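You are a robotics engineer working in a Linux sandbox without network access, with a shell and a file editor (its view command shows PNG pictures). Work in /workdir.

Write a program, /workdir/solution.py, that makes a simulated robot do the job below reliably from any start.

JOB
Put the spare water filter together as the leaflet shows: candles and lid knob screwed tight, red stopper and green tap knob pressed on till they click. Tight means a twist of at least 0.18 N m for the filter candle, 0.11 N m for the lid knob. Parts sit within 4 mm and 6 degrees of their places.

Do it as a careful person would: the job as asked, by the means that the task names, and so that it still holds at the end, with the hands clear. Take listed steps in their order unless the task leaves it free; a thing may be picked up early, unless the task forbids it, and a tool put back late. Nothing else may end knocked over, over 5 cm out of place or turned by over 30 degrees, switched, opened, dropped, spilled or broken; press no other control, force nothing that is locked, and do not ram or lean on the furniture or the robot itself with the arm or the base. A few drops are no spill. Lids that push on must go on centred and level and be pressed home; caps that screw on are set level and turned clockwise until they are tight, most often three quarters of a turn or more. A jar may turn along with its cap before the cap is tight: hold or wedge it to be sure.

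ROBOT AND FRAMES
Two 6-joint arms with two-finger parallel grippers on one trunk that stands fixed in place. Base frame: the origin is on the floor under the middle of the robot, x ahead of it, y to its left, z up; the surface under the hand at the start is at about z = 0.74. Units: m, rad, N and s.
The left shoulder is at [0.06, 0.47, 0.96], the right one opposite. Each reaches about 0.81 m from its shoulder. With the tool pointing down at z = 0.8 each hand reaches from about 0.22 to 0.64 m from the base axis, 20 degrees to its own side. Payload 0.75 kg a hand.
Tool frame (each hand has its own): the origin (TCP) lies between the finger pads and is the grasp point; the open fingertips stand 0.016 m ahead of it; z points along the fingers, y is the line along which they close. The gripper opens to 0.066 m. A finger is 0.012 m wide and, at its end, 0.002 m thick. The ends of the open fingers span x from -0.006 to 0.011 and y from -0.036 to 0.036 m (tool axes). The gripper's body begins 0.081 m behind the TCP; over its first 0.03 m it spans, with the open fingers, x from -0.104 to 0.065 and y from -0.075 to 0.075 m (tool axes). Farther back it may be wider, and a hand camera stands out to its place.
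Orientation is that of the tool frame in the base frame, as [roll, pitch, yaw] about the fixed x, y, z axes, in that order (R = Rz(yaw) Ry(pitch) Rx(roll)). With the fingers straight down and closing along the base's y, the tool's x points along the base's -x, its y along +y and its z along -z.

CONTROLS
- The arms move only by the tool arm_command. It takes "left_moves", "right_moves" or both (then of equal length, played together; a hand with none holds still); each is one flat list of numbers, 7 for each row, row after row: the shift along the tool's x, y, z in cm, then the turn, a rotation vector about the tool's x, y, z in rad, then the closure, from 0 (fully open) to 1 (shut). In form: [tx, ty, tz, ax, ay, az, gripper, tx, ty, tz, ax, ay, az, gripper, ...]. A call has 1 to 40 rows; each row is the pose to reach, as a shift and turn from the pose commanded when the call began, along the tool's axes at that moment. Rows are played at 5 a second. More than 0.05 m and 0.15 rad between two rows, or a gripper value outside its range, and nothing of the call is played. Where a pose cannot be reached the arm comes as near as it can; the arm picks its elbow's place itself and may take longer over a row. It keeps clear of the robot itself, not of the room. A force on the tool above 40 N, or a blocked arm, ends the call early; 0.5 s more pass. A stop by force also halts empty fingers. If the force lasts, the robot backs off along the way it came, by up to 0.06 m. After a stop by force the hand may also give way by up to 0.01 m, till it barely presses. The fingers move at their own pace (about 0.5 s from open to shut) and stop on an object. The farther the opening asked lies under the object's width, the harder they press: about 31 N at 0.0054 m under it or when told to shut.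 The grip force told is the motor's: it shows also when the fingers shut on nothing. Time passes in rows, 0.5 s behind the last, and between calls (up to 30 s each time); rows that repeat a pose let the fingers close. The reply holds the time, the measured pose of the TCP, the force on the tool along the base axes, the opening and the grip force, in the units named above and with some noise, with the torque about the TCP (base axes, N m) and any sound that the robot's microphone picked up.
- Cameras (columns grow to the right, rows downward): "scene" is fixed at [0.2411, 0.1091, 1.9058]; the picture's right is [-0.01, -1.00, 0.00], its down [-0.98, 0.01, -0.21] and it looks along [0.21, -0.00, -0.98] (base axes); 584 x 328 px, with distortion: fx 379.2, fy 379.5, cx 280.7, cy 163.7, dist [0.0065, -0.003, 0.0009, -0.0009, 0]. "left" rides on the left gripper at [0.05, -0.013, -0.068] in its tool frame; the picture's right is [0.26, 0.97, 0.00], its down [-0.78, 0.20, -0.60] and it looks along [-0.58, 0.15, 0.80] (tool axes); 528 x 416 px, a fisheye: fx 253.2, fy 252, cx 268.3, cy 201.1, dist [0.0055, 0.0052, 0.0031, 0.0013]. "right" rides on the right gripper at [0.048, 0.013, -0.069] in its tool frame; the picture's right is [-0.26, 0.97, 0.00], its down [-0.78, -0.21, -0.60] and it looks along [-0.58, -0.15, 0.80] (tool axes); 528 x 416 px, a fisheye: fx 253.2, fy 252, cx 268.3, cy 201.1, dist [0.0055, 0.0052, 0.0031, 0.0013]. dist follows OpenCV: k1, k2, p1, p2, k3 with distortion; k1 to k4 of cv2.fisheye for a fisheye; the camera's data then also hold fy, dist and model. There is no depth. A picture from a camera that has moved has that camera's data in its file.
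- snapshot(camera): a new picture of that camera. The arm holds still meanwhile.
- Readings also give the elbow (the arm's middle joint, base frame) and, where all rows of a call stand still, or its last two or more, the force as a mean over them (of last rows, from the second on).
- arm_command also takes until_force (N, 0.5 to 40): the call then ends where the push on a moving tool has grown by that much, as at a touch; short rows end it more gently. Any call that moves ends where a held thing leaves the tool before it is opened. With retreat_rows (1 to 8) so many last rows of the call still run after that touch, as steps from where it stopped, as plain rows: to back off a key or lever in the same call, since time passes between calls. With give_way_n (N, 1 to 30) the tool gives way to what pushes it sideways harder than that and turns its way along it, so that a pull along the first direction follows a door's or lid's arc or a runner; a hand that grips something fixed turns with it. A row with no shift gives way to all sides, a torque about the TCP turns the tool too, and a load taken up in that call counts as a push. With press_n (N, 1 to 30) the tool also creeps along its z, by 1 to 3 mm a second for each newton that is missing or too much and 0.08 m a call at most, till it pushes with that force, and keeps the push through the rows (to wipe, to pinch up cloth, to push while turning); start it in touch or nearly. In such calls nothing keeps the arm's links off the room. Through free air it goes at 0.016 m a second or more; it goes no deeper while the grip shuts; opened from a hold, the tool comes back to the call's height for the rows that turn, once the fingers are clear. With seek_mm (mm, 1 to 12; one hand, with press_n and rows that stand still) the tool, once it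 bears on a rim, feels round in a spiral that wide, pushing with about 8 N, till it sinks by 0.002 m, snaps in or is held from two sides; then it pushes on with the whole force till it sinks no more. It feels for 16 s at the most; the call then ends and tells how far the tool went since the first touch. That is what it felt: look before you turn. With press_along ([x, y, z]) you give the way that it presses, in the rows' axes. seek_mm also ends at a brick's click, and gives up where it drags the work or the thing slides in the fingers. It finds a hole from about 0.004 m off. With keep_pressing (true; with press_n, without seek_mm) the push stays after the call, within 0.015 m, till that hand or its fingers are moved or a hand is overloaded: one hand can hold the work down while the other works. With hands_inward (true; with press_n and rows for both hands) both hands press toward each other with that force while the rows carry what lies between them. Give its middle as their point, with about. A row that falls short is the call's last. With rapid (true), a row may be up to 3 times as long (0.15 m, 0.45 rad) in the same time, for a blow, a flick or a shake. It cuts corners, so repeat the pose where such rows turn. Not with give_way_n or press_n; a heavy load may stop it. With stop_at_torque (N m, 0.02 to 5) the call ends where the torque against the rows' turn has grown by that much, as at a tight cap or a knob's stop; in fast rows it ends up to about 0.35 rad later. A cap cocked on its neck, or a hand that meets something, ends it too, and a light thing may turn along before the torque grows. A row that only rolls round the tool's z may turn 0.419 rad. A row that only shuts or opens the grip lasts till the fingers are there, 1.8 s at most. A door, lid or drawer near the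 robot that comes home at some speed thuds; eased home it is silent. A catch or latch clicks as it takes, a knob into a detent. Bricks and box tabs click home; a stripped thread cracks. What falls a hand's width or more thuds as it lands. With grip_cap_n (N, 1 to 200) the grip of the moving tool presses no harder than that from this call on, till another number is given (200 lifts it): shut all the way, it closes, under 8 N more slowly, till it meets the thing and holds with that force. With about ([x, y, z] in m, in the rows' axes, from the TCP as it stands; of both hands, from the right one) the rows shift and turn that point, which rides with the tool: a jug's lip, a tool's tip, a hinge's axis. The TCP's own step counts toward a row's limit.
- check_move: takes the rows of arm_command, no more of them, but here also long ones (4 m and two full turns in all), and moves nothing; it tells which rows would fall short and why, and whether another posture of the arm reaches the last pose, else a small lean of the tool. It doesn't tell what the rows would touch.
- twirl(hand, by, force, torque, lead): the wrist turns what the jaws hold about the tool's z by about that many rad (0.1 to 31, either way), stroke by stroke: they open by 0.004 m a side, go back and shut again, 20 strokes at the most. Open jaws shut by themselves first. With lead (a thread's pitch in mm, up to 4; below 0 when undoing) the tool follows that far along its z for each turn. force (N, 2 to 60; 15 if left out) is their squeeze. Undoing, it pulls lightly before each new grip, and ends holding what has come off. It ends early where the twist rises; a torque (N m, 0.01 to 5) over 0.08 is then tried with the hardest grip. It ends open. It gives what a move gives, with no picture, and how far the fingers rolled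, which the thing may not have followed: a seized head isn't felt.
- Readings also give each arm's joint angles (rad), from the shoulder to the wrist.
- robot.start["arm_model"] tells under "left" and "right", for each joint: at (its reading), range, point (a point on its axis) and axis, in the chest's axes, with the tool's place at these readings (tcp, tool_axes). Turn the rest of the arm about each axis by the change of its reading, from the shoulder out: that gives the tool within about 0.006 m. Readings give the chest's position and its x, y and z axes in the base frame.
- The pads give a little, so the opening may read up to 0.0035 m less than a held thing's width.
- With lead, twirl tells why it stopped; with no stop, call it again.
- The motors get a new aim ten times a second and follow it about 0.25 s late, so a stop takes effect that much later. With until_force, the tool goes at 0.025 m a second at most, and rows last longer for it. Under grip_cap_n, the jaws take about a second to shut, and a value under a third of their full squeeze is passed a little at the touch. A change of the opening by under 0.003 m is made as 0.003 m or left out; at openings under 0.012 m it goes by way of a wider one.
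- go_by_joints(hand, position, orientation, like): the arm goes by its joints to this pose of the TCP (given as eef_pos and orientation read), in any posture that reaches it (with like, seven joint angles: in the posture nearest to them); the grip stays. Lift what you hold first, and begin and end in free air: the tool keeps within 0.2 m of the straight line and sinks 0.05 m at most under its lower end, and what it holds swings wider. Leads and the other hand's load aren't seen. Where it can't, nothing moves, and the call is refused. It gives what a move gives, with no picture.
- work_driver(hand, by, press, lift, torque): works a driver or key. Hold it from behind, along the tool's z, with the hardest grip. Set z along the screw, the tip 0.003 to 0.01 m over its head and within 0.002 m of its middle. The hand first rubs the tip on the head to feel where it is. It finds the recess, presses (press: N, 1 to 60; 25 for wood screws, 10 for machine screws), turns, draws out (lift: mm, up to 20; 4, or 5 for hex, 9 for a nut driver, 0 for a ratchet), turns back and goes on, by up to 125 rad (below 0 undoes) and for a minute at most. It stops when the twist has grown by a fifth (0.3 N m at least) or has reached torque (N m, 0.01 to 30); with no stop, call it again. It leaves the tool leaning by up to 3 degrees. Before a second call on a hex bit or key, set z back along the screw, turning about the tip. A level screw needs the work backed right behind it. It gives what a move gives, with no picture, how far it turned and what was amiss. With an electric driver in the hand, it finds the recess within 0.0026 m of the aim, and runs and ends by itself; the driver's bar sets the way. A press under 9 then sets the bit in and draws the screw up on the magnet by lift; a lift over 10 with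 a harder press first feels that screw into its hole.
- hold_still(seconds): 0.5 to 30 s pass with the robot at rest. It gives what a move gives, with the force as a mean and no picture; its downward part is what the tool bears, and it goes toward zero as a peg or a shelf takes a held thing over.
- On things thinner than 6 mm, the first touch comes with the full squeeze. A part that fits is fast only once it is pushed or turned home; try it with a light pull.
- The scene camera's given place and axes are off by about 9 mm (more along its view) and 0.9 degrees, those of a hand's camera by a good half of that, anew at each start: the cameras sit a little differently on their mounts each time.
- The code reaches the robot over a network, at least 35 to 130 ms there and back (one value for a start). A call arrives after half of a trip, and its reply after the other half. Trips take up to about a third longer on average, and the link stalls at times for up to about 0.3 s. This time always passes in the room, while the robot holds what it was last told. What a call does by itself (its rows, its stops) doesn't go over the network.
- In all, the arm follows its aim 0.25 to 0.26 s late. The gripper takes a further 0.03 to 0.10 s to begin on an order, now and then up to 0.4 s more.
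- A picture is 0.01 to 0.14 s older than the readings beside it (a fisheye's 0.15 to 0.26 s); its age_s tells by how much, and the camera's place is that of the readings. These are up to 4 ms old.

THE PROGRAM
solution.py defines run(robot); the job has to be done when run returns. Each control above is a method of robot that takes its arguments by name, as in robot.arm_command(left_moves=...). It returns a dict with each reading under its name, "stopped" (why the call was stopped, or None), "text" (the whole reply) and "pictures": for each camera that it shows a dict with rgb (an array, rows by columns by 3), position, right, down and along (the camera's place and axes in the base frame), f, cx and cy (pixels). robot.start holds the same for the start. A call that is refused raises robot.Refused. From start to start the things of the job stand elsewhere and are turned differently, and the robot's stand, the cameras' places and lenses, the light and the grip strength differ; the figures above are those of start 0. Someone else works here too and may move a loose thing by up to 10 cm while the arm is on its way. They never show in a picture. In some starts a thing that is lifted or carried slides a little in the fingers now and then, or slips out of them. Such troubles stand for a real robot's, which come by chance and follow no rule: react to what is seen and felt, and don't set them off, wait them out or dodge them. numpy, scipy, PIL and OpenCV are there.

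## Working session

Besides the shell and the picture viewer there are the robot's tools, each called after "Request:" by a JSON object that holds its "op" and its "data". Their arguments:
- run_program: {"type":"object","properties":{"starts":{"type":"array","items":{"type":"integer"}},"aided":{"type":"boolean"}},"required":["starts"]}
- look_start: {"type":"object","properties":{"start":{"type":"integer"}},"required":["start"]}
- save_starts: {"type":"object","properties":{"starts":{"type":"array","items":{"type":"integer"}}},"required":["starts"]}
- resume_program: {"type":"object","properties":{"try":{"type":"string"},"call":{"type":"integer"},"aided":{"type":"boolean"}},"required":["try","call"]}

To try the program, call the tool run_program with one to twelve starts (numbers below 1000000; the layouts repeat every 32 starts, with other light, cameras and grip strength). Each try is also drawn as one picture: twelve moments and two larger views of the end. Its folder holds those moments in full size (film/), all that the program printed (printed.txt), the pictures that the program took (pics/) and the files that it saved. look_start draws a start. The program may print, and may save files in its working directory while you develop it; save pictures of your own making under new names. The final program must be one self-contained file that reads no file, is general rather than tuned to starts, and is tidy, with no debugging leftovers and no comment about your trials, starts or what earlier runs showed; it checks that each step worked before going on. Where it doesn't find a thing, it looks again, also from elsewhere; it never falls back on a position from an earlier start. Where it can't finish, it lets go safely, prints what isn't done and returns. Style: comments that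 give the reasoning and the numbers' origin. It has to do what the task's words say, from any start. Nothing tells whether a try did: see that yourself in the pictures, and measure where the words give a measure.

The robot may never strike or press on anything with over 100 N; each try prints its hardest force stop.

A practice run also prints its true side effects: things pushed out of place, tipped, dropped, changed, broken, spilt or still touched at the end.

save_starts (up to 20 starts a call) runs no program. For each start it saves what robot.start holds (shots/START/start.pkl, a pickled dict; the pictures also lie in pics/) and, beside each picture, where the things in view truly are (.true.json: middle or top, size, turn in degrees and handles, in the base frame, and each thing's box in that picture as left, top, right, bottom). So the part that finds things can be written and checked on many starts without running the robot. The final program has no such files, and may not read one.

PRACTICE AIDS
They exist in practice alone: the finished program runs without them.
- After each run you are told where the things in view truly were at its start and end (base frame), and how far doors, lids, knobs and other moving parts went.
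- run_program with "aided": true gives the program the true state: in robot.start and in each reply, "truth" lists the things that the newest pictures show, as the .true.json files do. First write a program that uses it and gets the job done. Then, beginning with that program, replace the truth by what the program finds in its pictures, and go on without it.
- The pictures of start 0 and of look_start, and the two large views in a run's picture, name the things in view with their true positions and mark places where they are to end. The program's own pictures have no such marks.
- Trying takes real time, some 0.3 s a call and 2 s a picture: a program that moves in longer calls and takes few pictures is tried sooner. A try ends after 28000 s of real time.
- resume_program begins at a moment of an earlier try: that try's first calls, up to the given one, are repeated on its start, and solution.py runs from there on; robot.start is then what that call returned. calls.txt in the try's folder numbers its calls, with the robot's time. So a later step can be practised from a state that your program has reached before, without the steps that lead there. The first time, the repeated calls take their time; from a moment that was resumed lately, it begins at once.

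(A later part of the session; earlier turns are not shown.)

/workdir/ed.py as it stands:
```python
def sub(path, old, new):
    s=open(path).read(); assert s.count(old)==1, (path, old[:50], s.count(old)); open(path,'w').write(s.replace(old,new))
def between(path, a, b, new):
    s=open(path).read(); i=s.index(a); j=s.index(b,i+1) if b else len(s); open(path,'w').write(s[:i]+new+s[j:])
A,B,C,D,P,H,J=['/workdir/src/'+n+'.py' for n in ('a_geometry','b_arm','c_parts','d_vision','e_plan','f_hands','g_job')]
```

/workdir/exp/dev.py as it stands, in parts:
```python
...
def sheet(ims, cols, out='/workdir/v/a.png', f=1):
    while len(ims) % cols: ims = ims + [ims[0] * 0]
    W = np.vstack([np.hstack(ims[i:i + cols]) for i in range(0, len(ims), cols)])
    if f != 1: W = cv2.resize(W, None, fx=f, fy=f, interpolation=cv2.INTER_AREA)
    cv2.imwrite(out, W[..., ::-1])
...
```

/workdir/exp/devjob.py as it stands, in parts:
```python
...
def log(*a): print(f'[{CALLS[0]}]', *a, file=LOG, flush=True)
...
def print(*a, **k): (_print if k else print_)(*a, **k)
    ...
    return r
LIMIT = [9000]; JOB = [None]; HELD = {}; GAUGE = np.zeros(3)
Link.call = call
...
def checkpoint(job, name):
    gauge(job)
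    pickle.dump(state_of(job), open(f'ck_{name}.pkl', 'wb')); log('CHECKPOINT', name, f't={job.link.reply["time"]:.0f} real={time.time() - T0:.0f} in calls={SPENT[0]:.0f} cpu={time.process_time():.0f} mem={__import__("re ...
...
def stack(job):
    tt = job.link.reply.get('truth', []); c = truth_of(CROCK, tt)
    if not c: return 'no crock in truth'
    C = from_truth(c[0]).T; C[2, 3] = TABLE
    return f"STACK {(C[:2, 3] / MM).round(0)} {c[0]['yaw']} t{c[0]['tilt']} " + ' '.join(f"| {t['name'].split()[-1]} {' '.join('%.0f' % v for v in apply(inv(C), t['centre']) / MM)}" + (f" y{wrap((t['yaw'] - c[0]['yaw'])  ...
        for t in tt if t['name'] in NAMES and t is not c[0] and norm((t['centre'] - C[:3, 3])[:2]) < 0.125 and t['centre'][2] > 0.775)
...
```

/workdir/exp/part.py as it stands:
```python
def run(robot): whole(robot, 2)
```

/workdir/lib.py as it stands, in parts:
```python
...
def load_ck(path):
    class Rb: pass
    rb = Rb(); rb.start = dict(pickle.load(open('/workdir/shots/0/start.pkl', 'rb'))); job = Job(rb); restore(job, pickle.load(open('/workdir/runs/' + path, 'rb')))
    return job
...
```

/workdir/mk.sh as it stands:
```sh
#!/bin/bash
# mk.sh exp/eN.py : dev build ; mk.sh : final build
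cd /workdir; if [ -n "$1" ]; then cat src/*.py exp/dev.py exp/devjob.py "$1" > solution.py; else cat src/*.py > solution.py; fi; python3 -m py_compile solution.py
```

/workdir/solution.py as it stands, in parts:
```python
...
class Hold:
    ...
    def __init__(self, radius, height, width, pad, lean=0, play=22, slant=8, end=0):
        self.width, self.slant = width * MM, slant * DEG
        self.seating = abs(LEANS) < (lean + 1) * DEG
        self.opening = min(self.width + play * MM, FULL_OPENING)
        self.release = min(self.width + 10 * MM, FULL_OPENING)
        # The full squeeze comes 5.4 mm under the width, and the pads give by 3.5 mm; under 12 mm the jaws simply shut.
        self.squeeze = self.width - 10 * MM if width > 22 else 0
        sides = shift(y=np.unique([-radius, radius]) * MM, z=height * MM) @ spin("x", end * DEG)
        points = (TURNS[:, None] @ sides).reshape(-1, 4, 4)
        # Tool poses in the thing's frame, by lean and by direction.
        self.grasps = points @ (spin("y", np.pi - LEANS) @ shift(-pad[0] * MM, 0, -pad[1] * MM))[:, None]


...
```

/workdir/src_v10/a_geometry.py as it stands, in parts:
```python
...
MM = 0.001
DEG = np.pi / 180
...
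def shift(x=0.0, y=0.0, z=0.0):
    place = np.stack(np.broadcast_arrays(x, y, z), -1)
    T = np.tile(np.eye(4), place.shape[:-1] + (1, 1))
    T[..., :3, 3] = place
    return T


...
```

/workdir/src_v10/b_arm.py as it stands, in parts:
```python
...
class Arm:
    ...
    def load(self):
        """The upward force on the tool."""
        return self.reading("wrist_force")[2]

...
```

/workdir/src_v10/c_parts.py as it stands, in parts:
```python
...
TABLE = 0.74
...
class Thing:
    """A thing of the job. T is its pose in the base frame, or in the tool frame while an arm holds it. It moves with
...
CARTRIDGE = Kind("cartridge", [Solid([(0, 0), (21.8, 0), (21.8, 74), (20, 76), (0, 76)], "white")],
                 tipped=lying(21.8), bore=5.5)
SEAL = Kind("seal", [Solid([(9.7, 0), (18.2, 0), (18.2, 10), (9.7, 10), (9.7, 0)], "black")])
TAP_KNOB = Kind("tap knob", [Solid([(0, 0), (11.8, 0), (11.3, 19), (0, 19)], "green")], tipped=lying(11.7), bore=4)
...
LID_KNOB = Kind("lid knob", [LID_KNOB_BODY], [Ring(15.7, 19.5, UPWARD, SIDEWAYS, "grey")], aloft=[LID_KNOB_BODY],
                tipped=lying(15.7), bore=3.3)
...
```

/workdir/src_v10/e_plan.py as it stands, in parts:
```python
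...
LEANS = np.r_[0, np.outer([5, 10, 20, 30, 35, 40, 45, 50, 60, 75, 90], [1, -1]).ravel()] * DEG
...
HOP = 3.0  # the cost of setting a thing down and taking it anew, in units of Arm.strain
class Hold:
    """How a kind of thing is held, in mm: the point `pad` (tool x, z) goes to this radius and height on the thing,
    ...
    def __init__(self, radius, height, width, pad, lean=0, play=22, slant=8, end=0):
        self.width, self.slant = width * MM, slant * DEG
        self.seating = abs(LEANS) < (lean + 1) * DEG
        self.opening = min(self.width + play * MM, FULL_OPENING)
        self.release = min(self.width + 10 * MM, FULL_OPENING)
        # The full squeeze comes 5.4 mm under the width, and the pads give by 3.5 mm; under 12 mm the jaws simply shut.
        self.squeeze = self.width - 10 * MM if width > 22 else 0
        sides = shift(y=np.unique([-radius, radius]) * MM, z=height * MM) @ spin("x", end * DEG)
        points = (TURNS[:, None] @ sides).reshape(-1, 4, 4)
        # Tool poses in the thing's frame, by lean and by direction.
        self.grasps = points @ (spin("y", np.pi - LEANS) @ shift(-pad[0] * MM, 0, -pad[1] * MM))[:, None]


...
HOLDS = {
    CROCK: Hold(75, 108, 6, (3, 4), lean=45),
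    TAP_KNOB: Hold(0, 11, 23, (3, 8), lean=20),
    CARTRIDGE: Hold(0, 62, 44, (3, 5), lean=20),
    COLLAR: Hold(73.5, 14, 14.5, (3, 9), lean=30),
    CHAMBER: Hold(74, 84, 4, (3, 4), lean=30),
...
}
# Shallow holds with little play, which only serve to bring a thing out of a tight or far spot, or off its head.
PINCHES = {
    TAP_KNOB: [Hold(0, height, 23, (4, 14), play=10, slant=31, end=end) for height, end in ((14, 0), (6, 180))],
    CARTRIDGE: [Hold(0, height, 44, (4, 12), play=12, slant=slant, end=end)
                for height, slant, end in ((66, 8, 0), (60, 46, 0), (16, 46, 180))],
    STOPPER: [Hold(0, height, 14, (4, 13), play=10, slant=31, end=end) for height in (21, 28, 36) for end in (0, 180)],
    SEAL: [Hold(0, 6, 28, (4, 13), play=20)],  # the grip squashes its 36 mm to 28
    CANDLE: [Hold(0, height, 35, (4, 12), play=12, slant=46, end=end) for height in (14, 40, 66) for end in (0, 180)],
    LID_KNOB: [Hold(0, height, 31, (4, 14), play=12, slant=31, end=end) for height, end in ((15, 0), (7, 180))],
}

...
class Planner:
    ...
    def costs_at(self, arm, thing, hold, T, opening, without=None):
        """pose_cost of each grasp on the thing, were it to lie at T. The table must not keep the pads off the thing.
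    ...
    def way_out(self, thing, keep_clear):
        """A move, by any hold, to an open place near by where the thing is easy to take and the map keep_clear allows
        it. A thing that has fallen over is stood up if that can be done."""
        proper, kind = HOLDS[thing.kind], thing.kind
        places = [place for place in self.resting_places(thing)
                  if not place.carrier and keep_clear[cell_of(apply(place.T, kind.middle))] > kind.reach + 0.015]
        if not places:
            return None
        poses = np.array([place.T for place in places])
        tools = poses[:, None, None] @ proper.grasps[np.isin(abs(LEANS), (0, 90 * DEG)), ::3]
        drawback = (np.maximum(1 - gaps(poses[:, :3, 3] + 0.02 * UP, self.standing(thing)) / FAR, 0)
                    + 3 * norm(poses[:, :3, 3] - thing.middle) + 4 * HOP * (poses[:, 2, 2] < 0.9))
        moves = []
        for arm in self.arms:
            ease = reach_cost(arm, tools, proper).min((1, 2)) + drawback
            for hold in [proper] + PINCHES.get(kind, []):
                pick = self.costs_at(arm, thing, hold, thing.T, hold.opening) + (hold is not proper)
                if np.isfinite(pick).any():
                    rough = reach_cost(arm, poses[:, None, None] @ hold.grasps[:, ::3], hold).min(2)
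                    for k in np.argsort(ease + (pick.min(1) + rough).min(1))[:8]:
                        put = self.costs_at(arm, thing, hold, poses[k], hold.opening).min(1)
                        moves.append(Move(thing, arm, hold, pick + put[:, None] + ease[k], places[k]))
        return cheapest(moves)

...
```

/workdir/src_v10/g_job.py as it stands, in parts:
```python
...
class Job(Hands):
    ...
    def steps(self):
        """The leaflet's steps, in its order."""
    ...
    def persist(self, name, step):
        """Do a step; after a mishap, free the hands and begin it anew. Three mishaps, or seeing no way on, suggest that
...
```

```bash
cd /workdir && cat > pics.py <<'EOF'
import sys,json,glob,numpy as np,cv2
run=sys.argv[1]; a,b=map(float,sys.argv[2:4])
calls=[l.split() for l in open(f'runs/{run}/calls.txt')]
snaps=[c for c in calls if c[3]=='snapshot']
js=sorted(glob.glob(f'runs/{run}/pics/*.json'),key=lambda j:int(j.split('/')[-1].split('_')[0])); js=[j for j in js if not j.split('/')[-1].startswith('000')]
ims=[]
for c,j in zip(snaps,js):
    if a<float(c[1])<b:
        d=json.load(open(j)); print(c[0],c[1],j.split('/')[-1],np.round(d['position'],3),np.round(d['along'],2))
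        im=cv2.imread(j[:-4]+'png'); cv2.putText(im,f'{c[0]} {c[1]}s {j.split("_")[-1][0]}',(5,25),0,0.8,(0,255,255),2); ims.append(cv2.resize(im,(396,312)))
ims=ims[:20]; ims+= [ims[0]*0]*(-len(ims)%4)
cv2.imwrite('/tmp/sheet.png',np.vstack([np.hstack(ims[i:i+4]) for i in range(0,len(ims),4)]))
EOF
python3 pics.py 040_start201 555 740
```

```text
387 555.4 429_right.json [ 0.575 -0.108  0.985] [ 0.25 -0.77 -0.59]
393 562.0 436_right.json [ 0.366 -0.056  1.077] [-0.08 -0.59 -0.81]
397 566.1 440_right.json [ 0.311 -0.149  1.067] [ 0.16 -0.17 -0.97]
406 575.7 449_right.json [ 0.615 -0.177  0.954] [-0.02 -0.55 -0.84]
423 593.9 467_right.json [ 0.616 -0.175  0.937] [-0.02 -0.55 -0.83]
428 600.4 472_right.json [ 0.609 -0.178  0.917] [-0.05 -0.56 -0.82]
433 606.7 477_right.json [ 0.504 -0.034  0.978] [ 0.06 -0.54 -0.84]
437 609.9 481_right.json [ 0.504 -0.034  0.913] [ 0.07 -0.54 -0.84]
454 628.8 499_right.json [ 0.351 -0.055  1.074] [ 0.23 -0.58 -0.78]
458 633.1 503_right.json [ 0.417 -0.15   1.055] [-0.32 -0.21 -0.92]
463 639.4 508_right.json [ 0.503 -0.062  0.942] [ 0.36 -0.53 -0.77]
473 651.0 518_right.json [ 0.497 -0.065  0.913] [ 0.36 -0.54 -0.77]
482 667.5 528_right.json [ 0.416 -0.04   1.046] [-0.45  0.31 -0.84]
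505 692.1 552_right.json [ 0.326 -0.095  1.161] [-0.28  0.16 -0.95]
509 696.1 556_right.json [ 0.408 -0.141  1.143] [-0.62  0.32 -0.71]
513 700.7 560_right.json [ 0.313 -0.08   1.143] [-0.28 -0.16 -0.95]
517 705.2 564_right.json [ 0.42  -0.157  1.126] [-0.62  0.31 -0.72]
522 711.8 569_right.json [ 0.262 -0.079  0.996] [-0.51 -0.16 -0.84]
525 715.4 572_right.json [ 0.146 -0.062  0.979] [ 0.1  -0.39 -0.92]
529 720.6 576_right.json [ 0.322 -0.095  1.143] [-0.29  0.15 -0.95]
532 723.6 579_right.json [ 0.416 -0.152  1.128] [-0.62  0.32 -0.71]
538 735.3 586_right.json [ 0.218 -0.416  0.888] [ 0.15  0.21 -0.96]
```

View /tmp/sheet.png

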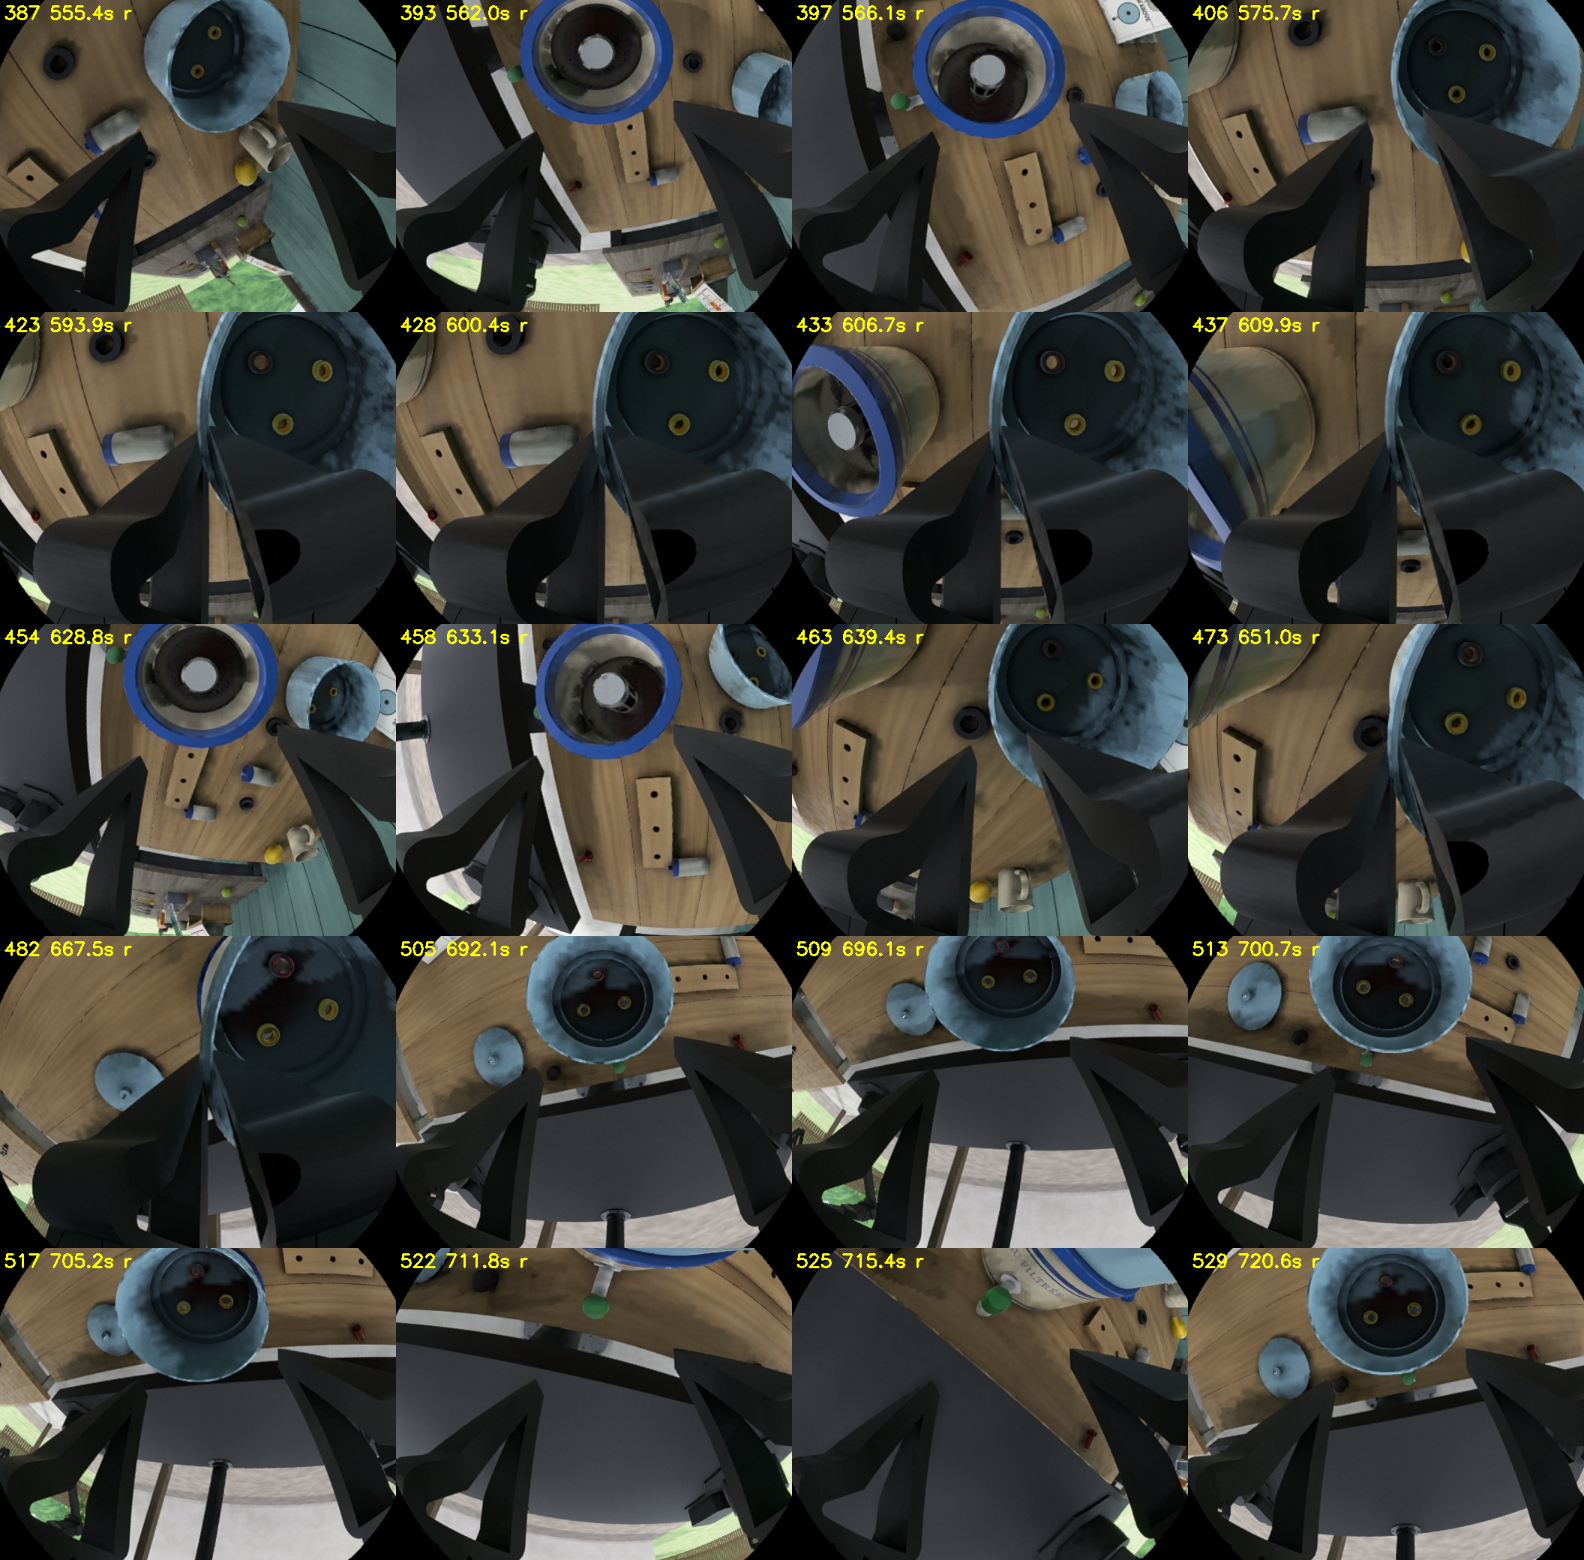

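```bash
cd /workdir && cat > /tmp/r.py <<'EOF'
exec(open('lib.py').read())
import sys
def far(job,kind,holds,az=0.5,rest=None):
    arm=job.arms[1]; best=(0,None)
    for r in np.arange(0.68,0.80,0.001):
        T=shift(*(arm.shoulder[:2]+r*np.array([np.cos(az),np.sin(az)])),TABLE)@(np.eye(4) if rest is None else rest)
        t=Thing(kind,T); job.world=[t]
        for i,h in enumerate(holds):
            c=job.costs_at(arm,t,h,T,h.opening)
            if np.isfinite(c).any():
                k=np.unravel_index(c.argmin(),c.shape); best=(round(r,3),i,round(LEANS[k[0]]/DEG),round((T@h.grasps[k])[2,0],2),c.min().round(1))
    return best
for ck in ('039_start153/ck_0.pkl','039_start163/ck_0.pkl','037_start154/ck_0.pkl'):
    job=load_ck(ck); job.failed=[]; print(ck,job.arms[1].offsets.round(3), job.arms[1].base[:3,3].round(4))
    for kind,new in ((TAP_KNOB,[Hold(0,16,23,p,play=10) for p in ((-1,18),(9,18))]),(SEAL,[Hold(0,7,28,p,play=20) for p in ((-2,19),(10,19))]),(LID_KNOB,[Hold(0,17,31,p,play=12) for p in ((-1,18),(9,18))]),(CARTRIDGE,[Hold(0,66,44,(4,12),play=12)])):
        print(' ',kind.name,far(job,kind,[HOLDS[kind]]+PINCHES[kind]),far(job,kind,new[:1]),far(job,kind,new[1:]))
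EOF
python3 /tmp/r.py
```

```text
039_start153/ck_0.pkl [-0.006 -0.005  0.003 -0.009 -0.001  0.02 ] [-0.0019 -0.0027  0.001 ]
  tap knob (np.float64(0.739), 1, 50, np.float64(-0.77), np.float64(7.7)) (np.float64(0.746), 0, 50, np.float64(-0.77), np.float64(7.7)) (np.float64(0.743), 0, 50, np.float64(-0.77), np.float64(7.5))
  seal (np.float64(0.736), 1, 50, np.float64(-0.77), np.float64(7.9)) (np.float64(0.744), 0, 50, np.float64(-0.77), np.float64(7.9)) (np.float64(0.74), 0, 50, np.float64(-0.77), np.float64(7.6))
  lid knob (np.float64(0.74), 1, 50, np.float64(-0.77), np.float64(7.6)) (np.float64(0.746), 0, 50, np.float64(-0.77), np.float64(7.6)) (np.float64(0.743), 0, 50, np.float64(-0.77), np.float64(7.4))
  cartridge (np.float64(0.762), 1, -60, np.float64(0.87), np.float64(5.7)) (np.float64(0.762), 0, -60, np.float64(0.87), np.float64(5.7)) (0, None)
039_start163/ck_0.pkl [ 0.007 -0.004 -0.004 -0.012 -0.024  0.003] [-0.0077 -0.0016  0.0001]
  tap knob (np.float64(0.739), 1, 50, np.float64(-0.77), np.float64(7.6)) (np.float64(0.745), 0, 50, np.float64(-0.77), np.float64(7.5)) (np.float64(0.742), 0, 50, np.float64(-0.77), np.float64(7.4))
  seal (np.float64(0.735), 1, 50, np.float64(-0.77), np.float64(7.8)) (np.float64(0.744), 0, 50, np.float64(-0.77), np.float64(7.7)) (np.float64(0.739), 0, 50, np.float64(-0.77), np.float64(7.4))
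  lid knob (np.float64(0.739), 1, 50, np.float64(-0.77), np.float64(7.5)) (np.float64(0.746), 0, 50, np.float64(-0.77), np.float64(7.5)) (np.float64(0.742), 0, 50, np.float64(-0.77), np.float64(7.3))
  cartridge (np.float64(0.762), 1, -60, np.float64(0.87), np.float64(5.6)) (np.float64(0.762), 0, -60, np.float64(0.87), np.float64(5.6)) (0, None)
037_start154/ck_0.pkl [-0.     0.006 -0.004  0.023  0.001 -0.003] [ 0.0061 -0.0015  0.0007]
  tap knob (np.float64(0.741), 1, 50, np.float64(-0.77), np.float64(7.7)) (np.float64(0.748), 0, 50, np.float64(-0.77), np.float64(7.7)) (np.float64(0.744), 0, 50, np.float64(-0.77), np.float64(7.5))
  seal (np.float64(0.738), 1, 50, np.float64(-0.77), np.float64(7.9)) (np.float64(0.746), 0, 50, np.float64(-0.77), np.float64(7.9)) (np.float64(0.741), 0, 50, np.float64(-0.77), np.float64(7.5))
  lid knob (np.float64(0.741), 1, 50, np.float64(-0.77), np.float64(7.6)) (np.float64(0.748), 0, 50, np.float64(-0.77), np.float64(7.6)) (np.float64(0.745), 0, 50, np.float64(-0.77), np.float64(7.4))
  cartridge (np.float64(0.764), 1, -60, np.float64(0.87), np.float64(5.7)) (np.float64(0.764), 0, -60, np.float64(0.87), np.float64(5.7)) (0, None)
```

```bash
cd /workdir && cat > /tmp/e.py <<'EOF'
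from ed import *
sub(P, '''        self.width, self.slant = width * MM, slant * DEG
''', '''        self.width, self.slant = width * MM, slant * DEG
        self.risk = 2 * HOP * (pad[1] > 15)  # the pads end short of the thing's middle and might squeeze it away
''')
sub(P, '''# Shallow holds with little play, which only serve to bring a thing out of a tight or far spot, or off its head.
PINCHES = {
    TAP_KNOB: [Hold(0, height, 23, (4, 14), play=10, slant=31, end=end) for height, end in ((14, 0), (6, 180))],
''', '''# Shallow holds with little play, which only serve to bring a thing out of a tight or far spot, or off its head. Those
# with the very corners of the fingertips add 7 mm to the arm's reach.
PINCHES = {
    TAP_KNOB: [Hold(0, height, 23, pad, play=10, slant=31, end=end)
               for height, pad, end in ((14, (4, 14), 0), (6, (4, 14), 180), (16, (-1, 18), 0))],
''')
sub(P, '''    SEAL: [Hold(0, 6, 28, (4, 13), play=20)],  # the grip squashes its 36 mm to 28
''', '''    SEAL: [Hold(0, 6, 28, (4, 13), play=20), Hold(0, 7, 28, (-2, 19), play=20)],  # the grip squashes its 36 mm to 28
''')
sub(P, '''    LID_KNOB: [Hold(0, height, 31, (4, 14), play=12, slant=31, end=end) for height, end in ((15, 0), (7, 180))],
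''', '''    LID_KNOB: [Hold(0, height, 31, pad, play=12, slant=31, end=end)
               for height, pad, end in ((15, (4, 14), 0), (7, (4, 14), 180), (17, (-1, 18), 0))],
''')
sub(P, '''hold.opening) + (hold is not proper)
''', '''hold.opening) + (hold is not proper) + hold.risk
''')
EOF
python3 /tmp/e.py; ./mk.sh exp/part.py; tail -3 runs/040_start209/calls.txt; sed -n 80,200p exp/devjob.py; cat exp/r3.py; ls runs/037_start154/ck*; grep -E "MISHAP|FAILED|MOVED|DONE|GAVE UP|find_again|Trouble|CHECKP" runs/037_start154/log.txt | cut -c1-200
```

```text
454 633.9 s arm_command
455 635.8 s arm_command
456 639.4 s arm_command
    def g(self, *a, **k):
        r = f(self, *a, **k); log(f' {name} {show(self, r, *a, **k)}'); return r
    setattr(Job, name, g)
def rel(job, thing, carrier):
    """true place of thing's middle in the carrier's true frame, mm"""
    if 'truth' not in job.link.reply: return ''
    tt = job.link.reply['truth']; T = thing.T if thing.arm is None else thing.arm.tool @ thing.T; m = apply(T, thing.kind.middle)
    a = truth_of(thing.kind, tt); c = truth_of(carrier.kind, tt)
    if not a or not c: return 'no truth'
    a = min(a, key=lambda t: norm(m - t['centre'])); C = from_truth(c[0]).T
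    return f"{thing.name} in {carrier.name}: {' '.join('%.1f' % v for v in apply(inv(C), a['centre']) / MM)} tilt {a['tilt']} yaw {a['yaw']:.0f}/{c[0]['yaw']:.0f}"
def stack(job):
    tt = job.link.reply.get('truth', []); c = truth_of(CROCK, tt)
    if not c: return 'no crock in truth'
    C = from_truth(c[0]).T; C[2, 3] = TABLE
    return f"STACK {(C[:2, 3] / MM).round(0)} {c[0]['yaw']} t{c[0]['tilt']} " + ' '.join(f"| {t['name'].split()[-1]} {' '.join('%.0f' % v for v in apply(inv(C), t['centre']) / MM)}" + (f" y{wrap((t['yaw'] - c[0]['yaw']) * DEG) / DEG:.0f}" if 'chamber' in t['name'] else '') + (f" t{t['tilt']}" if t['tilt'] else '')
        for t in tt if t['name'] in NAMES and t is not c[0] and norm((t['centre'] - C[:3, 3])[:2]) < 0.125 and t['centre'][2] > 0.775)
traced('next_move', lambda s, m, *a, **k: f'{m.thing.name} {m.arm.side} {"" if m.hold is HOLDS[m.thing.kind] else "pinch "}lean {lean_of(m.tool) / DEG:.0f} cost {m.cost:.1f} from {m.thing.middle[:2].round(3)} -> {m.target.carrier and m.target.carrier.name} {m.target.T[:3, 3].round(3)}')
traced('grasp', lambda s, r, m: f'{m.thing.name} width {m.arm.width / MM:.1f} tool miss {((m.arm.tool[:3, 3] - m.tool[:3, 3]) / MM).round(1)}')
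SEAT = [None]
_hover = Job.hover
def hover(self, arm, seat, depth):
    SEAT[0] = seat; return _hover(self, arm, seat, depth)
Job.hover = hover
traced('lower', lambda s, r, arm, *a, **k: f'{r / MM:.1f} F {arm.load:.0f}' + (f' held {where(s, arm.held)} | {rel(s, arm.held, SEAT[0].carrier) if SEAT[0] and SEAT[0].carrier else ""}' if arm.held else ''))
_close_on = Job.close_on
def close_on(self, arm, thing, hold):
    a = arm.tool[:3, 3]
    try: _close_on(self, arm, thing, hold)
    finally: log(f' close {thing.name} w {arm.width / MM:.1f} relax moved {((a - RELAX[0]) / MM).round(1)} close moved {((arm.tool[:3, 3] - a) / MM).round(1)} F {arm.load:.0f}')
Job.close_on = close_on
_relax = Arm.relax; RELAX = [0]
def relax(self): RELAX[0] = self.tool[:3, 3]; _relax(self)
Arm.relax = relax
_slide = Job.look_for_slide
def slide(self, arm):
    b = arm.held.T; v = _slide(self, arm)
    if abs(b - arm.held.T).max() > 1e-6: log('  slide accepted', where(self, arm.held))
    return v
Job.look_for_slide = slide
_let_go = Job.let_go
def let_go(self, arm, seat):
    t = arm.held; _let_go(self, arm, seat); log(' let_go', where(self, t), rel(self, t, seat.carrier) if seat.carrier else '')
Job.let_go = let_go
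traced('press', lambda s, r, arm, most: f'F {arm.load:.0f}')
traced('drag_leg', lambda s, r, *a: f'{r[0].arm.side} {r[1]}')
traced('misfit', lambda s, e, t, seat: f'{t.name} {(e[:3, 3] / MM).round(1)} tilt {angle_between(e[:3, 2], UP) / DEG:.1f} yaw {np.arctan2(e[1, 0], e[0, 0]) / DEG:.1f} | {rel(s, t, seat.carrier)}')
traced('find_again', lambda s, r, t: where(s, t))
traced('screw', lambda s, r, arm, *a: f'{r} turned {arm.held.turned:.1f} twist {arm.twist:.3f}')
traced('haul', lambda s, r, arm, t, m: where(s, t))
traced('off_centre', lambda s, r, t: f'{t.name} {(r[:2] / MM).round(1)} {r[5] / DEG:.1f} | {rel(s, t, s.one(CROCK))}')
_turning = Job.turning
def turning(self, arm, centre, angles, *a, **k):
    part = arm.tool @ arm.held.T
    log(f'    turn q5 {arm.q[5]:.2f} twist {arm.twist:.3f} F {np.round(arm.reading("wrist_force")).astype(int)} off {((part[:3, 3] - centre) / MM).round(1)} w {arm.width / MM:.1f} | {rel(self, arm.held, SEAT[0].carrier)}')
    return _turning(self, arm, centre, angles, *a, **k)
Job.turning = turning
def begin(robot):
    """A job, resumed from the checkpoint of /workdir/exp/resume.txt (lines: run/ck) whose time fits, else fresh."""
    job = JOB[0] = Job(robot); job.stage = 0
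    if robot.start['time'] > 1:
        S = [(p, pickle.load(open('/workdir/runs/' + p, 'rb'))) for p in open('/workdir/exp/resume.txt').read().split()]
        p = min(S, key=lambda e: sum(abs(d['aim'] - a.q).sum() for d, a in zip(e[1]['arms'], job.arms)))[0]
        resume(job, p); log('resumed', p); job.stage = int(p.split('ck_')[1][:-4]) + 1
    return job
def whole(robot, last=99):
    job = begin(robot)
    try:
        for k, (name, step) in list(enumerate(job.steps()))[job.stage:last + 1]:
            log('STEP', name); job.persist(name, step); log(stack(job)); checkpoint(job, k)
        log('DONE')
    except Exception:
        log('FAILED', traceback.format_exc())
        try: job.give_up(); log('GAVE UP')
        except Exception: log('GIVE UP FAILED', traceback.format_exc())
    return job
def run(robot):
    """resume right after a slip: state from the last view before it"""
    path, first, last = open('/workdir/exp/resume_view.txt').read().split()
    job = JOB[0] = Job(robot); s = pickle.load(open('/workdir/runs/' + path, 'rb'))[3]; restore(job, s); CALLS[0] = s['calls']
    for a in job.arms:
        a.aim = a.q
        if a.held and os.path.exists('/workdir/exp/bound.txt'): a.held.bound_for = eval(open('/workdir/exp/bound.txt').read())
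    gauge(job)
    try:
        for k, (name, step) in list(enumerate(job.steps()))[int(first):int(last) + 1]:
            log('STEP', name)
            if k == int(first):
                state = [0]
                def once(step=step):
                    state[0] += 1
                    if state[0] == 1: raise Mishap('resumed')
                    return step()
                job.persist(name, once)
            else: job.persist(name, step)
            log(stack(job)); checkpoint(job, k)
        log('DONE')
    except Exception:
        log('FAILED', traceback.format_exc())
        try: job.give_up(); log('GAVE UP')
        except Exception: log('GIVE UP FAILED', traceback.format_exc())
runs/037_start154/ck_0.pkl
runs/037_start154/ck_1.pkl
runs/037_start154/ck_2.pkl
runs/037_start154/ck_3.pkl
runs/037_start154/ck_4.pkl
runs/037_start154/ck_5.pkl
runs/037_start154/ck_6.pkl
runs/037_start154/ck_7.pkl
runs/037_start154/ck_8.pkl
[64] CHECKPOINT 0 t=108 real=221 in calls=171 cpu=24 mem=273
[185] CHECKPOINT 1 t=303 real=492 in calls=423 cpu=32 mem=350
[236] CHECKPOINT 2 t=370 real=586 in calls=516 cpu=34 mem=350
[305] CHECKPOINT 3 t=464 real=712 in calls=638 cpu=38 mem=350
[334] MISHAP the collar slipped out of the fingers; trying again
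[361]  find_again collar -4.6 1.5 -0.0
[429] CHECKPOINT 4 t=620 real=936 in calls=855 cpu=45 mem=350
[523] CHECKPOINT 5 t=739 real=1144 in calls=1057 cpu=51 mem=350
[542] CHECKPOINT 6 t=766 real=1188 in calls=1098 cpu=53 mem=350
[647] CHECKPOINT 7 t=900 real=1433 in calls=1340 cpu=57 mem=423
[699] CHECKPOINT 8 t=970 real=1574 in calls=1478 cpu=59 mem=423
[707] MISHAP the seal is not where it was; trying again
[743]  find_again seal 0.3 2.4 0.2
[743] FAILED Traceback (most recent call last):
    raise Trouble(f"no way was found to take the {thing.name} where it has to go")
<run_path>.Trouble: no way was found to take the seal where it has to go
[748] GAVE UP
```

```bash
cd /workdir && ls runs/037_start154/view_07[34]*; cat > exp/r4.py <<'EOF'
def run(robot):
    """fresh survey after a resume"""
    job = JOB[0] = Job(robot)
    try:
        for k, (name, step) in list(enumerate(job.steps()))[:3]:
            log('STEP', name); job.persist(name, step); log(stack(job)); checkpoint(job, k)
        log('DONE')
    except Exception:
        log('FAILED', traceback.format_exc())
EOF
./mk.sh exp/r4.py
```

```text
runs/037_start154/view_0734.pkl
runs/037_start154/view_0743.pkl
```

Request:
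{"op": "resume_program", "data": {"try": "040_start209", "call": 456, "aided": true}}

```text
start 209: the program ran to its end; ended at 980 s after 245 calls; force stops 0; side effects: none; picture: runs/041_start209/film.png
truly, at the start (base frame, m): filter crock middle [0.554, 0.052, 0.8], turned -70.0 degrees; mineral cartridge middle [0.282, 0.377, 0.778], turned -5.0 degrees; filter collar middle [0.563, 0.272, 0.75], turned -102.0 degrees; upper chamber middle [0.521, -0.161, 0.787], turned -4.0 degrees; filter lid middle [0.362, 0.255, 0.762], turned -90.0 degrees; candle seal middle [0.715, -0.219, 0.745], turned -83.0 degrees; candle seal middle [0.453, -0.427, 0.745], turned -112.0 degrees; tap knob middle [0.698, -0.126, 0.75], turned -55.0 degrees; blanking stopper middle [0.498, -0.432, 0.749], turned -14.0 degrees; lid knob middle [0.525, 0.506, 0.751], turned 112.0 degrees; filter candle middle [0.44, -0.365, 0.757], turned -160.0 degrees; filter candle middle [0.537, -0.364, 0.757], turned -35.0 degrees; candle holder middle [0.37, -0.285, 0.748], turned -90.0 degrees
truly, at the end (base frame, m): filter crock middle [0.329, -0.086, 0.8], turned -73.0 degrees; mineral cartridge middle [0.282, 0.377, 0.778], turned -5.0 degrees; filter collar middle [0.563, 0.272, 0.75], turned -102.0 degrees; upper chamber middle [0.493, 0.028, 0.787], turned -73.0 degrees; filter lid middle [0.362, 0.255, 0.762], turned -90.0 degrees; candle seal middle [0.715, -0.219, 0.745], turned -83.0 degrees; candle seal middle [0.453, -0.427, 0.745], turned -112.0 degrees; tap knob middle [0.239, -0.114, 0.806], turned 84.0 degrees; blanking stopper middle [0.498, -0.432, 0.749], turned -14.0 degrees; lid knob middle [0.277, -0.254, 0.751], turned -123.0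 degrees; filter candle middle [0.44, -0.365, 0.757], turned -160.0 degrees; filter candle middle [0.537, -0.364, 0.757], turned -35.0 degrees; candle holder middle [0.37, -0.285, 0.748], turned -90.0 degrees
```

```bash
cd /workdir && grep -vE "^\[[0-9]+\]   saw" runs/041_start209/log.txt | cut -c1-230 | head -70; echo "037_start154/view_0743.pkl 9 9" > exp/resume_view.txt; rm -f exp/bound.txt; ./mk.sh exp/r3.py
```

```text
[0] STEP find the parts
[64] STACK [333. -65.] -69.0 t0 
[64] GAUGE [ 0.0042 -0.0063  0.    ]
[64] CHECKPOINT 0 t=739 real=861 in calls=123 cpu=23 mem=273
[64] STEP place the crock
[64]  drag_leg right [ 0.0099 -0.0104  0.    ]
[77]  lower 0.5 F 1
[79]  close crock w 6.3 relax moved [-0.  -0.  -0.1] close moved [ 0.3 -0.1 -0.1] F 1
[79]  grasp crock width 6.3 tool miss [0.3 0.2 0.3]
[88]  haul crock -0.6 -2.2 0.8 yaw 1.9
[105] STACK [354. -79.] -73.0 t0 
[105] CHECKPOINT 1 t=806 real=929 in calls=187 cpu=27 mem=273
[105] STEP press the tap knob on
[105]  next_move upper chamber right lean 5 cost 0.4 from [ 0.52 -0.02] -> None [0.5  0.02 0.74]
[118]  lower 0.4 F 1
[120]  close upper chamber w 3.4 relax moved [-0.1 -0.1  0.4] close moved [-0.6 -0.1 -0. ] F 0
[120]  grasp upper chamber width 3.4 tool miss [0.5 0.6 0.8]
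[140]  lower 2.8 F 4 held upper chamber 2.6 -1.4 0.3 yaw 87.8 | 
[143]  let_go upper chamber 2.8 -1.1 0.5 yaw 88.0 
[143]  next_move tap knob right pinch lean 50 cost 21.0 from [ 0.693 -0.084] -> None [ 0.54 -0.16  0.74]
[156]  lower -0.4 F 0
[158]  close tap knob w 21.5 relax moved [-0.3 -0.8 -1.1] close moved [ 0.  -0.   0.2] F 0
[158]  grasp tap knob width 21.5 tool miss [-0.6 -2.5 -1.3]
[180]  lower 2.9 F 6 held tap knob 0.7 -0.3 -0.6 tilt 1/1 | 
[183]  let_go tap knob 0.8 -0.2 -0.5 
[183]  next_move tap knob right lean 0 cost 0.2 from [ 0.541 -0.159] -> crock [ 0.243 -0.118  0.796]
[207]  lower -2.3 F 1
[209]  close tap knob w 22.9 relax moved [1.2 0.8 2.4] close moved [-0.5 -0.1 -0.6] F -0
[209]  grasp tap knob width 22.9 tool miss [-0.7 -0.5 -0.5]
[223]  lower 14.1 F 9 held tap knob 0.4 1.6 -0.1 | tap knob in crock: -2.4 -119.4 75.0 tilt 0 yaw 84/-73
[237]  lower 6.2 F 8 held tap knob 0.9 1.7 0.0 tilt 1/1 | tap knob in crock: -0.5 -120.0 67.0 tilt 1 yaw 84/-73
[242]    >> arm_command {} heard: snap
[242]  press F 16
[245]  let_go tap knob 0.2 2.9 -0.2 tap knob in crock: 0.5 -120.3 66.0 tilt 0 yaw 84/-73
[245] STACK [354. -78.] -73.0 t0 | knob 0 -120 66
[245] CHECKPOINT 2 t=980 real=1146 in calls=398 cpu=33 mem=353
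[245] DONE
```

Request:
{"op": "resume_program", "data": {"try": "037_start154", "call": 748, "aided": true}}

```text
start 154: the program ran to its end; ended at 1377 s after 189 calls; force stops 0; side effects: none; picture: runs/042_start154/film.png
truly, at the start (base frame, m): filter crock middle [0.524, -0.052, 0.8], turned -107.0 degrees; mineral cartridge middle [0.345, 0.303, 0.778], turned -175.0 degrees; filter collar middle [0.55, 0.153, 0.75], turned -91.0 degrees; upper chamber middle [0.575, -0.254, 0.787], turned -89.0 degrees; filter lid middle [0.341, 0.169, 0.762], turned -95.0 degrees; candle seal middle [0.522, -0.52, 0.745], turned -104.0 degrees; candle seal middle [0.703, -0.367, 0.745], turned -164.0 degrees; tap knob middle [0.45, -0.245, 0.75], turned 167.0 degrees; blanking stopper middle [0.545, -0.455, 0.749], turned -129.0 degrees; lid knob middle [0.589, 0.363, 0.751], turned 110.0 degrees; filter candle middle [0.394, -0.535, 0.757], turned 12.0 degrees; filter candle middle [0.324, -0.219, 0.757], turned -120.0 degrees; candle holder middle [0.37, -0.385, 0.748], turned -90.0 degrees
truly, at the end (base frame, m): filter crock middle [0.319, -0.078, 0.8], turned -109.0 degrees; filter collar middle [0.344, -0.087, 0.862], turned -43.0 degrees; upper chamber middle [0.344, -0.086, 0.909], turned -111.0 degrees; filter lid middle [0.341, 0.169, 0.762], turned -95.0 degrees; candle seal middle [0.802, -0.306, 0.745], turned -156.0 degrees; tap knob middle [0.23, -0.048, 0.806], turned -11.0 degrees; blanking stopper middle [0.377, -0.099, 0.886], turned -155.0 degrees; lid knob middle [0.459, -0.303, 0.751], turned 113.0 degrees; filter candle middle [0.394, -0.535, 0.757], turned 12.0 degrees; filter candle middle [0.324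, -0.219, 0.757], turned -120.0 degrees; candle holder middle [0.37, -0.386, 0.748], turned -90.0 degrees
```

```bash
cd /workdir; cut -c1-230 runs/042_start154/log.txt | head -70; python3 pics.py 042_start154 0 1200 | head -30
```

```text
[743] GAUGE [0.0001 0.0031 0.    ]
[743] STEP put the second seal on
[743] MISHAP Setback in the step 'put the second seal on': resumed.
[778]   saw seal 2.2 3.3 1.0 tilt 3/0 score 0.58 n 138 moved 0.9/3.2
[778]  find_again seal 2.5 3.5 0.2
[778]  next_move seal right pinch lean 50 cost 21.4 from [ 0.785 -0.3  ] -> None [ 0.6  -0.3   0.74]
[786]   saw seal 2.5 2.8 0.4 score 0.77 n 75 moved 0.8/0.2
[791]  lower 0.2 F 1
[794]  close seal w 48.2 relax moved [-0.2  0.7  0.5] close moved [ 0.6 -0.6  0.3] F -0
[794] MISHAP Setback in the step 'put the second seal on': the fingers did not close on the seal.
[835]   saw seal 2.9 3.1 0.8 tilt 4/0 score 0.55 n 131 moved 0.7/4.2
[835]  find_again seal 3.2 3.2 0.1
[835] MISHAP Setback in the step 'put the second seal on': no way was found to take the seal where it has to go.
[861]   saw lid -1.9 1.1 -0.1 score 0.87 n 330 moved 0.2/0.3
[861]  find_again lid -1.8 0.9 -0.0
[874]   saw crock 0.2 0.1 0.4 yaw 0.4 score 0.64 n 122 moved 0.4/0.2
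[874]  find_again crock 0.2 0.1 0.4 yaw 0.4
[929] FAILED Traceback (most recent call last):
  File "solution.py", line 2677, in run
    job.persist(name, once)
    ~~~~~~~~~~~^^^^^^^^^^^^
  File "solution.py", line 2403, in persist
    return step()
  File "solution.py", line 2676, in once
    return step()
  File "solution.py", line 2385, in <lambda>
    ("put the second seal on", lambda: self.fit_seal(SOCKETS[1])),
                                       ~~~~~~~~~~~~~^^^^^^^^^^^^
  File "solution.py", line 2357, in fit_seal
    arm, seat = self.insert(seal, Seat(self.one(CHAMBER), socket @ shift(z=0.003)), 7.5 * MM)
                ~~~~~~~~~~~^^^^^^^^^^^^^^^^^^^^^^^^^^^^^^^^^^^^^^^^^^^^^^^^^^^^^^^^^^^^^^^^^^
  File "solution.py", line 2221, in insert
    arm, seat = self.bring(thing, seat, depth)
                ~~~~~~~~~~^^^^^^^^^^^^^^^^^^^^
  File "solution.py", line 2215, in bring
    self.carry_out(self.next_move(thing, seat), seat)
                   ~~~~~~~~~~~~~~^^^^^^^^^^^^^
  File "solution.py", line 2585, in g
    r = f(self, *a, **k); log(f' {name} {show(self, r, *a, **k)}'); return r
  File "solution.py", line 1389, in next_move
    or self.make_room(thing, thing.T, [hold] + PINCHES.get(thing.kind, [])))
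       ~~~~~~~~~~~~~~^^^^^^^^^^^^^^^^^^^^^^^^^^^^^^^^^^^^^^^^^^^^^^^^^^^^^^
  File "solution.py", line 1464, in make_room
    raise Trouble(f"no way was found to take the {thing.name} where it has to go")
<run_path>.Trouble: no way was found to take the seal where it has to go

[932] GAVE UP
5 8.9 810_right.json [ 0.664 -0.368  0.984] [ 0.04 -0.48 -0.87]
8 13.9 814_right.json [ 0.674 -0.466  0.964] [-0.35  0.22 -0.91]
11 19.3 820_right.json [ 0.616 -0.275  0.954] [ 0.18 -0.78 -0.6 ]
14 23.9 824_right.json [ 0.71  -0.341  0.953] [-0.01 -0.2  -0.98]
17 27.6 831_right.json [ 0.669 -0.232  0.927] [ 0.07 -0.23 -0.97]
20 30.8 840_right.json [ 0.732 -0.438  0.915] [-0.24  0.42 -0.87]
23 34.6 848_right.json [ 0.682 -0.315  0.815] [ 0.99  0.11 -0.07]
27 41.2 869_right.json [ 0.701 -0.346  0.971] [-0.01 -0.2  -0.98]
31 50.1 877_right.json [ 0.657 -0.226  0.94 ] [ 0.07 -0.23 -0.97]
36 60.0 885_right.json [ 0.725 -0.45   0.928] [-0.23  0.42 -0.87]
39 65.0 890_right.json [ 0.73  -0.342  0.952] [-0.   -0.2  -0.98]
42 70.5 893_right.json [ 0.706 -0.273  0.943] [ 0.27 -0.6  -0.75]
45 75.1 899_right.json [ 0.732 -0.474  0.958] [-0.23  0.42 -0.88]
48 78.7 907_left.json [0.317 0.19  1.024] [ 0.4  -0.45 -0.8 ]
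51 81.9 911_left.json [0.406 0.113 1.013] [-0.34  0.64 -0.69]
54 85.8 915_left.json [0.43  0.259 0.998] [-0.63  0.01 -0.78]
58 92.2 918_left.json [0.354 0.201 1.008] [-0.17  0.32 -0.93]
62 101.3 922_left.json [0.309 0.093 0.991] [ 0.22  0.73 -0.65]
70 141.4 925_left.json [0.462 0.206 0.971] [-0.76  0.19 -0.62]
82 154.4 929_left.json [ 0.319 -0.043  1.104] [ 0.13  0.32 -0.94]
89 169.2 933_left.json [ 0.198 -0.104  1.066] [ 0.52  0.57 -0.64]
107 202.7 939_right.json [ 0.35  -0.186  1.071] [ 0.37  0.51 -0.78]
128 225.9 943_left.json [0.352 0.468 1.019] [ 0.39  0.   -0.92]
135 239.2 948_left.json [0.534 0.436 1.022] [ 0.57  0.12 -0.81]
149 258.6 953_left.json [0.358 0.251 1.02 ] [ 0.33 -0.19 -0.92]
182 299.5 956_left.json [0.561 0.284 1.023] [ 0.15  0.3  -0.94]
185 303.2 960_left.json [0.361 0.087 1.024] [ 0.2   0.27 -0.94]
189 309.4 966_left.json [0.542 0.11  1.024] [-0.06  0.34 -0.94]
193 313.6 970_left.json [ 0.32  -0.028  1.082] [ 0.13  0.32 -0.94]
200 322.3 977_left.json [0.511 0.005 1.007] [ 0.06  0.13 -0.99]
```

```bash
cd /workdir && cat > /tmp/e.py <<'EOF'
from ed import *
sub(P, '''        self.risk = 2 * HOP * (pad[1] > 15)  # the pads end short of the thing's middle and might squeeze it away
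''', '')
sub(P, '''        self.squeeze = self.width - 10 * MM if width > 22 else 0
''', '''        self.squeeze, self.risk = self.width - 10 * MM if width > 22 else 0, 0
        if pad[1] > 15:  # the pads end short of the thing's middle, so a hard grip would squeeze it away
            self.squeeze, self.risk = self.width - 4 * MM, 2 * HOP
''')
sub(P, '''    SEAL: [Hold(0, 6, 28, (4, 13), play=20), Hold(0, 7, 28, (-2, 19), play=20)],  # the grip squashes its 36 mm to 28
''', '''    SEAL: [Hold(0, 6, 28, (4, 13), play=20), Hold(0, 7, 36, (-1, 18), play=12)],  # a hard grip squashes 36 mm to 28
''')
EOF
python3 /tmp/e.py; echo "037_start154/view_0743.pkl 9 9" > exp/resume_view.txt; ./mk.sh exp/r3.py; sed -i 's/^LIMIT = \[9000\]/LIMIT = [420]/' solution.py
```

```text
(no output)
```

Request:
{"op": "resume_program", "data": {"try": "037_start154", "call": 748, "aided": true}}

```text
start 154: the program ran to its end; ended at 1440 s after 229 calls; force stops 0; side effects: none; picture: runs/043_start154/film.png
truly, at the start (base frame, m): filter crock middle [0.524, -0.052, 0.8], turned -107.0 degrees; mineral cartridge middle [0.345, 0.303, 0.778], turned -175.0 degrees; filter collar middle [0.55, 0.153, 0.75], turned -91.0 degrees; upper chamber middle [0.575, -0.254, 0.787], turned -89.0 degrees; filter lid middle [0.341, 0.169, 0.762], turned -95.0 degrees; candle seal middle [0.522, -0.52, 0.745], turned -104.0 degrees; candle seal middle [0.703, -0.367, 0.745], turned -164.0 degrees; tap knob middle [0.45, -0.245, 0.75], turned 167.0 degrees; blanking stopper middle [0.545, -0.455, 0.749], turned -129.0 degrees; lid knob middle [0.589, 0.363, 0.751], turned 110.0 degrees; filter candle middle [0.394, -0.535, 0.757], turned 12.0 degrees; filter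 candle middle [0.324, -0.219, 0.757], turned -120.0 degrees; candle holder middle [0.37, -0.385, 0.748], turned -90.0 degrees
truly, at the end (base frame, m): filter crock middle [0.319, -0.078, 0.8], turned -109.0 degrees; filter collar middle [0.344, -0.087, 0.862], turned -43.0 degrees; upper chamber middle [0.344, -0.086, 0.909], turned -111.0 degrees; filter lid middle [0.341, 0.169, 0.762], turned -95.0 degrees; candle seal middle [0.782, -0.303, 0.745], turned -150.0 degrees; tap knob middle [0.23, -0.048, 0.806], turned -11.0 degrees; blanking stopper middle [0.377, -0.099, 0.886], turned -155.0 degrees; lid knob middle [0.459, -0.303, 0.751], turned 113.0 degrees; filter candle middle [0.394, -0.535, 0.757], turned 12.0 degrees; filter candle middle [0.324, -0.219, 0.757], turned -120.0 degrees; candle holder middle [0.37, -0.386, 0.748], turned -90.0 degrees
```

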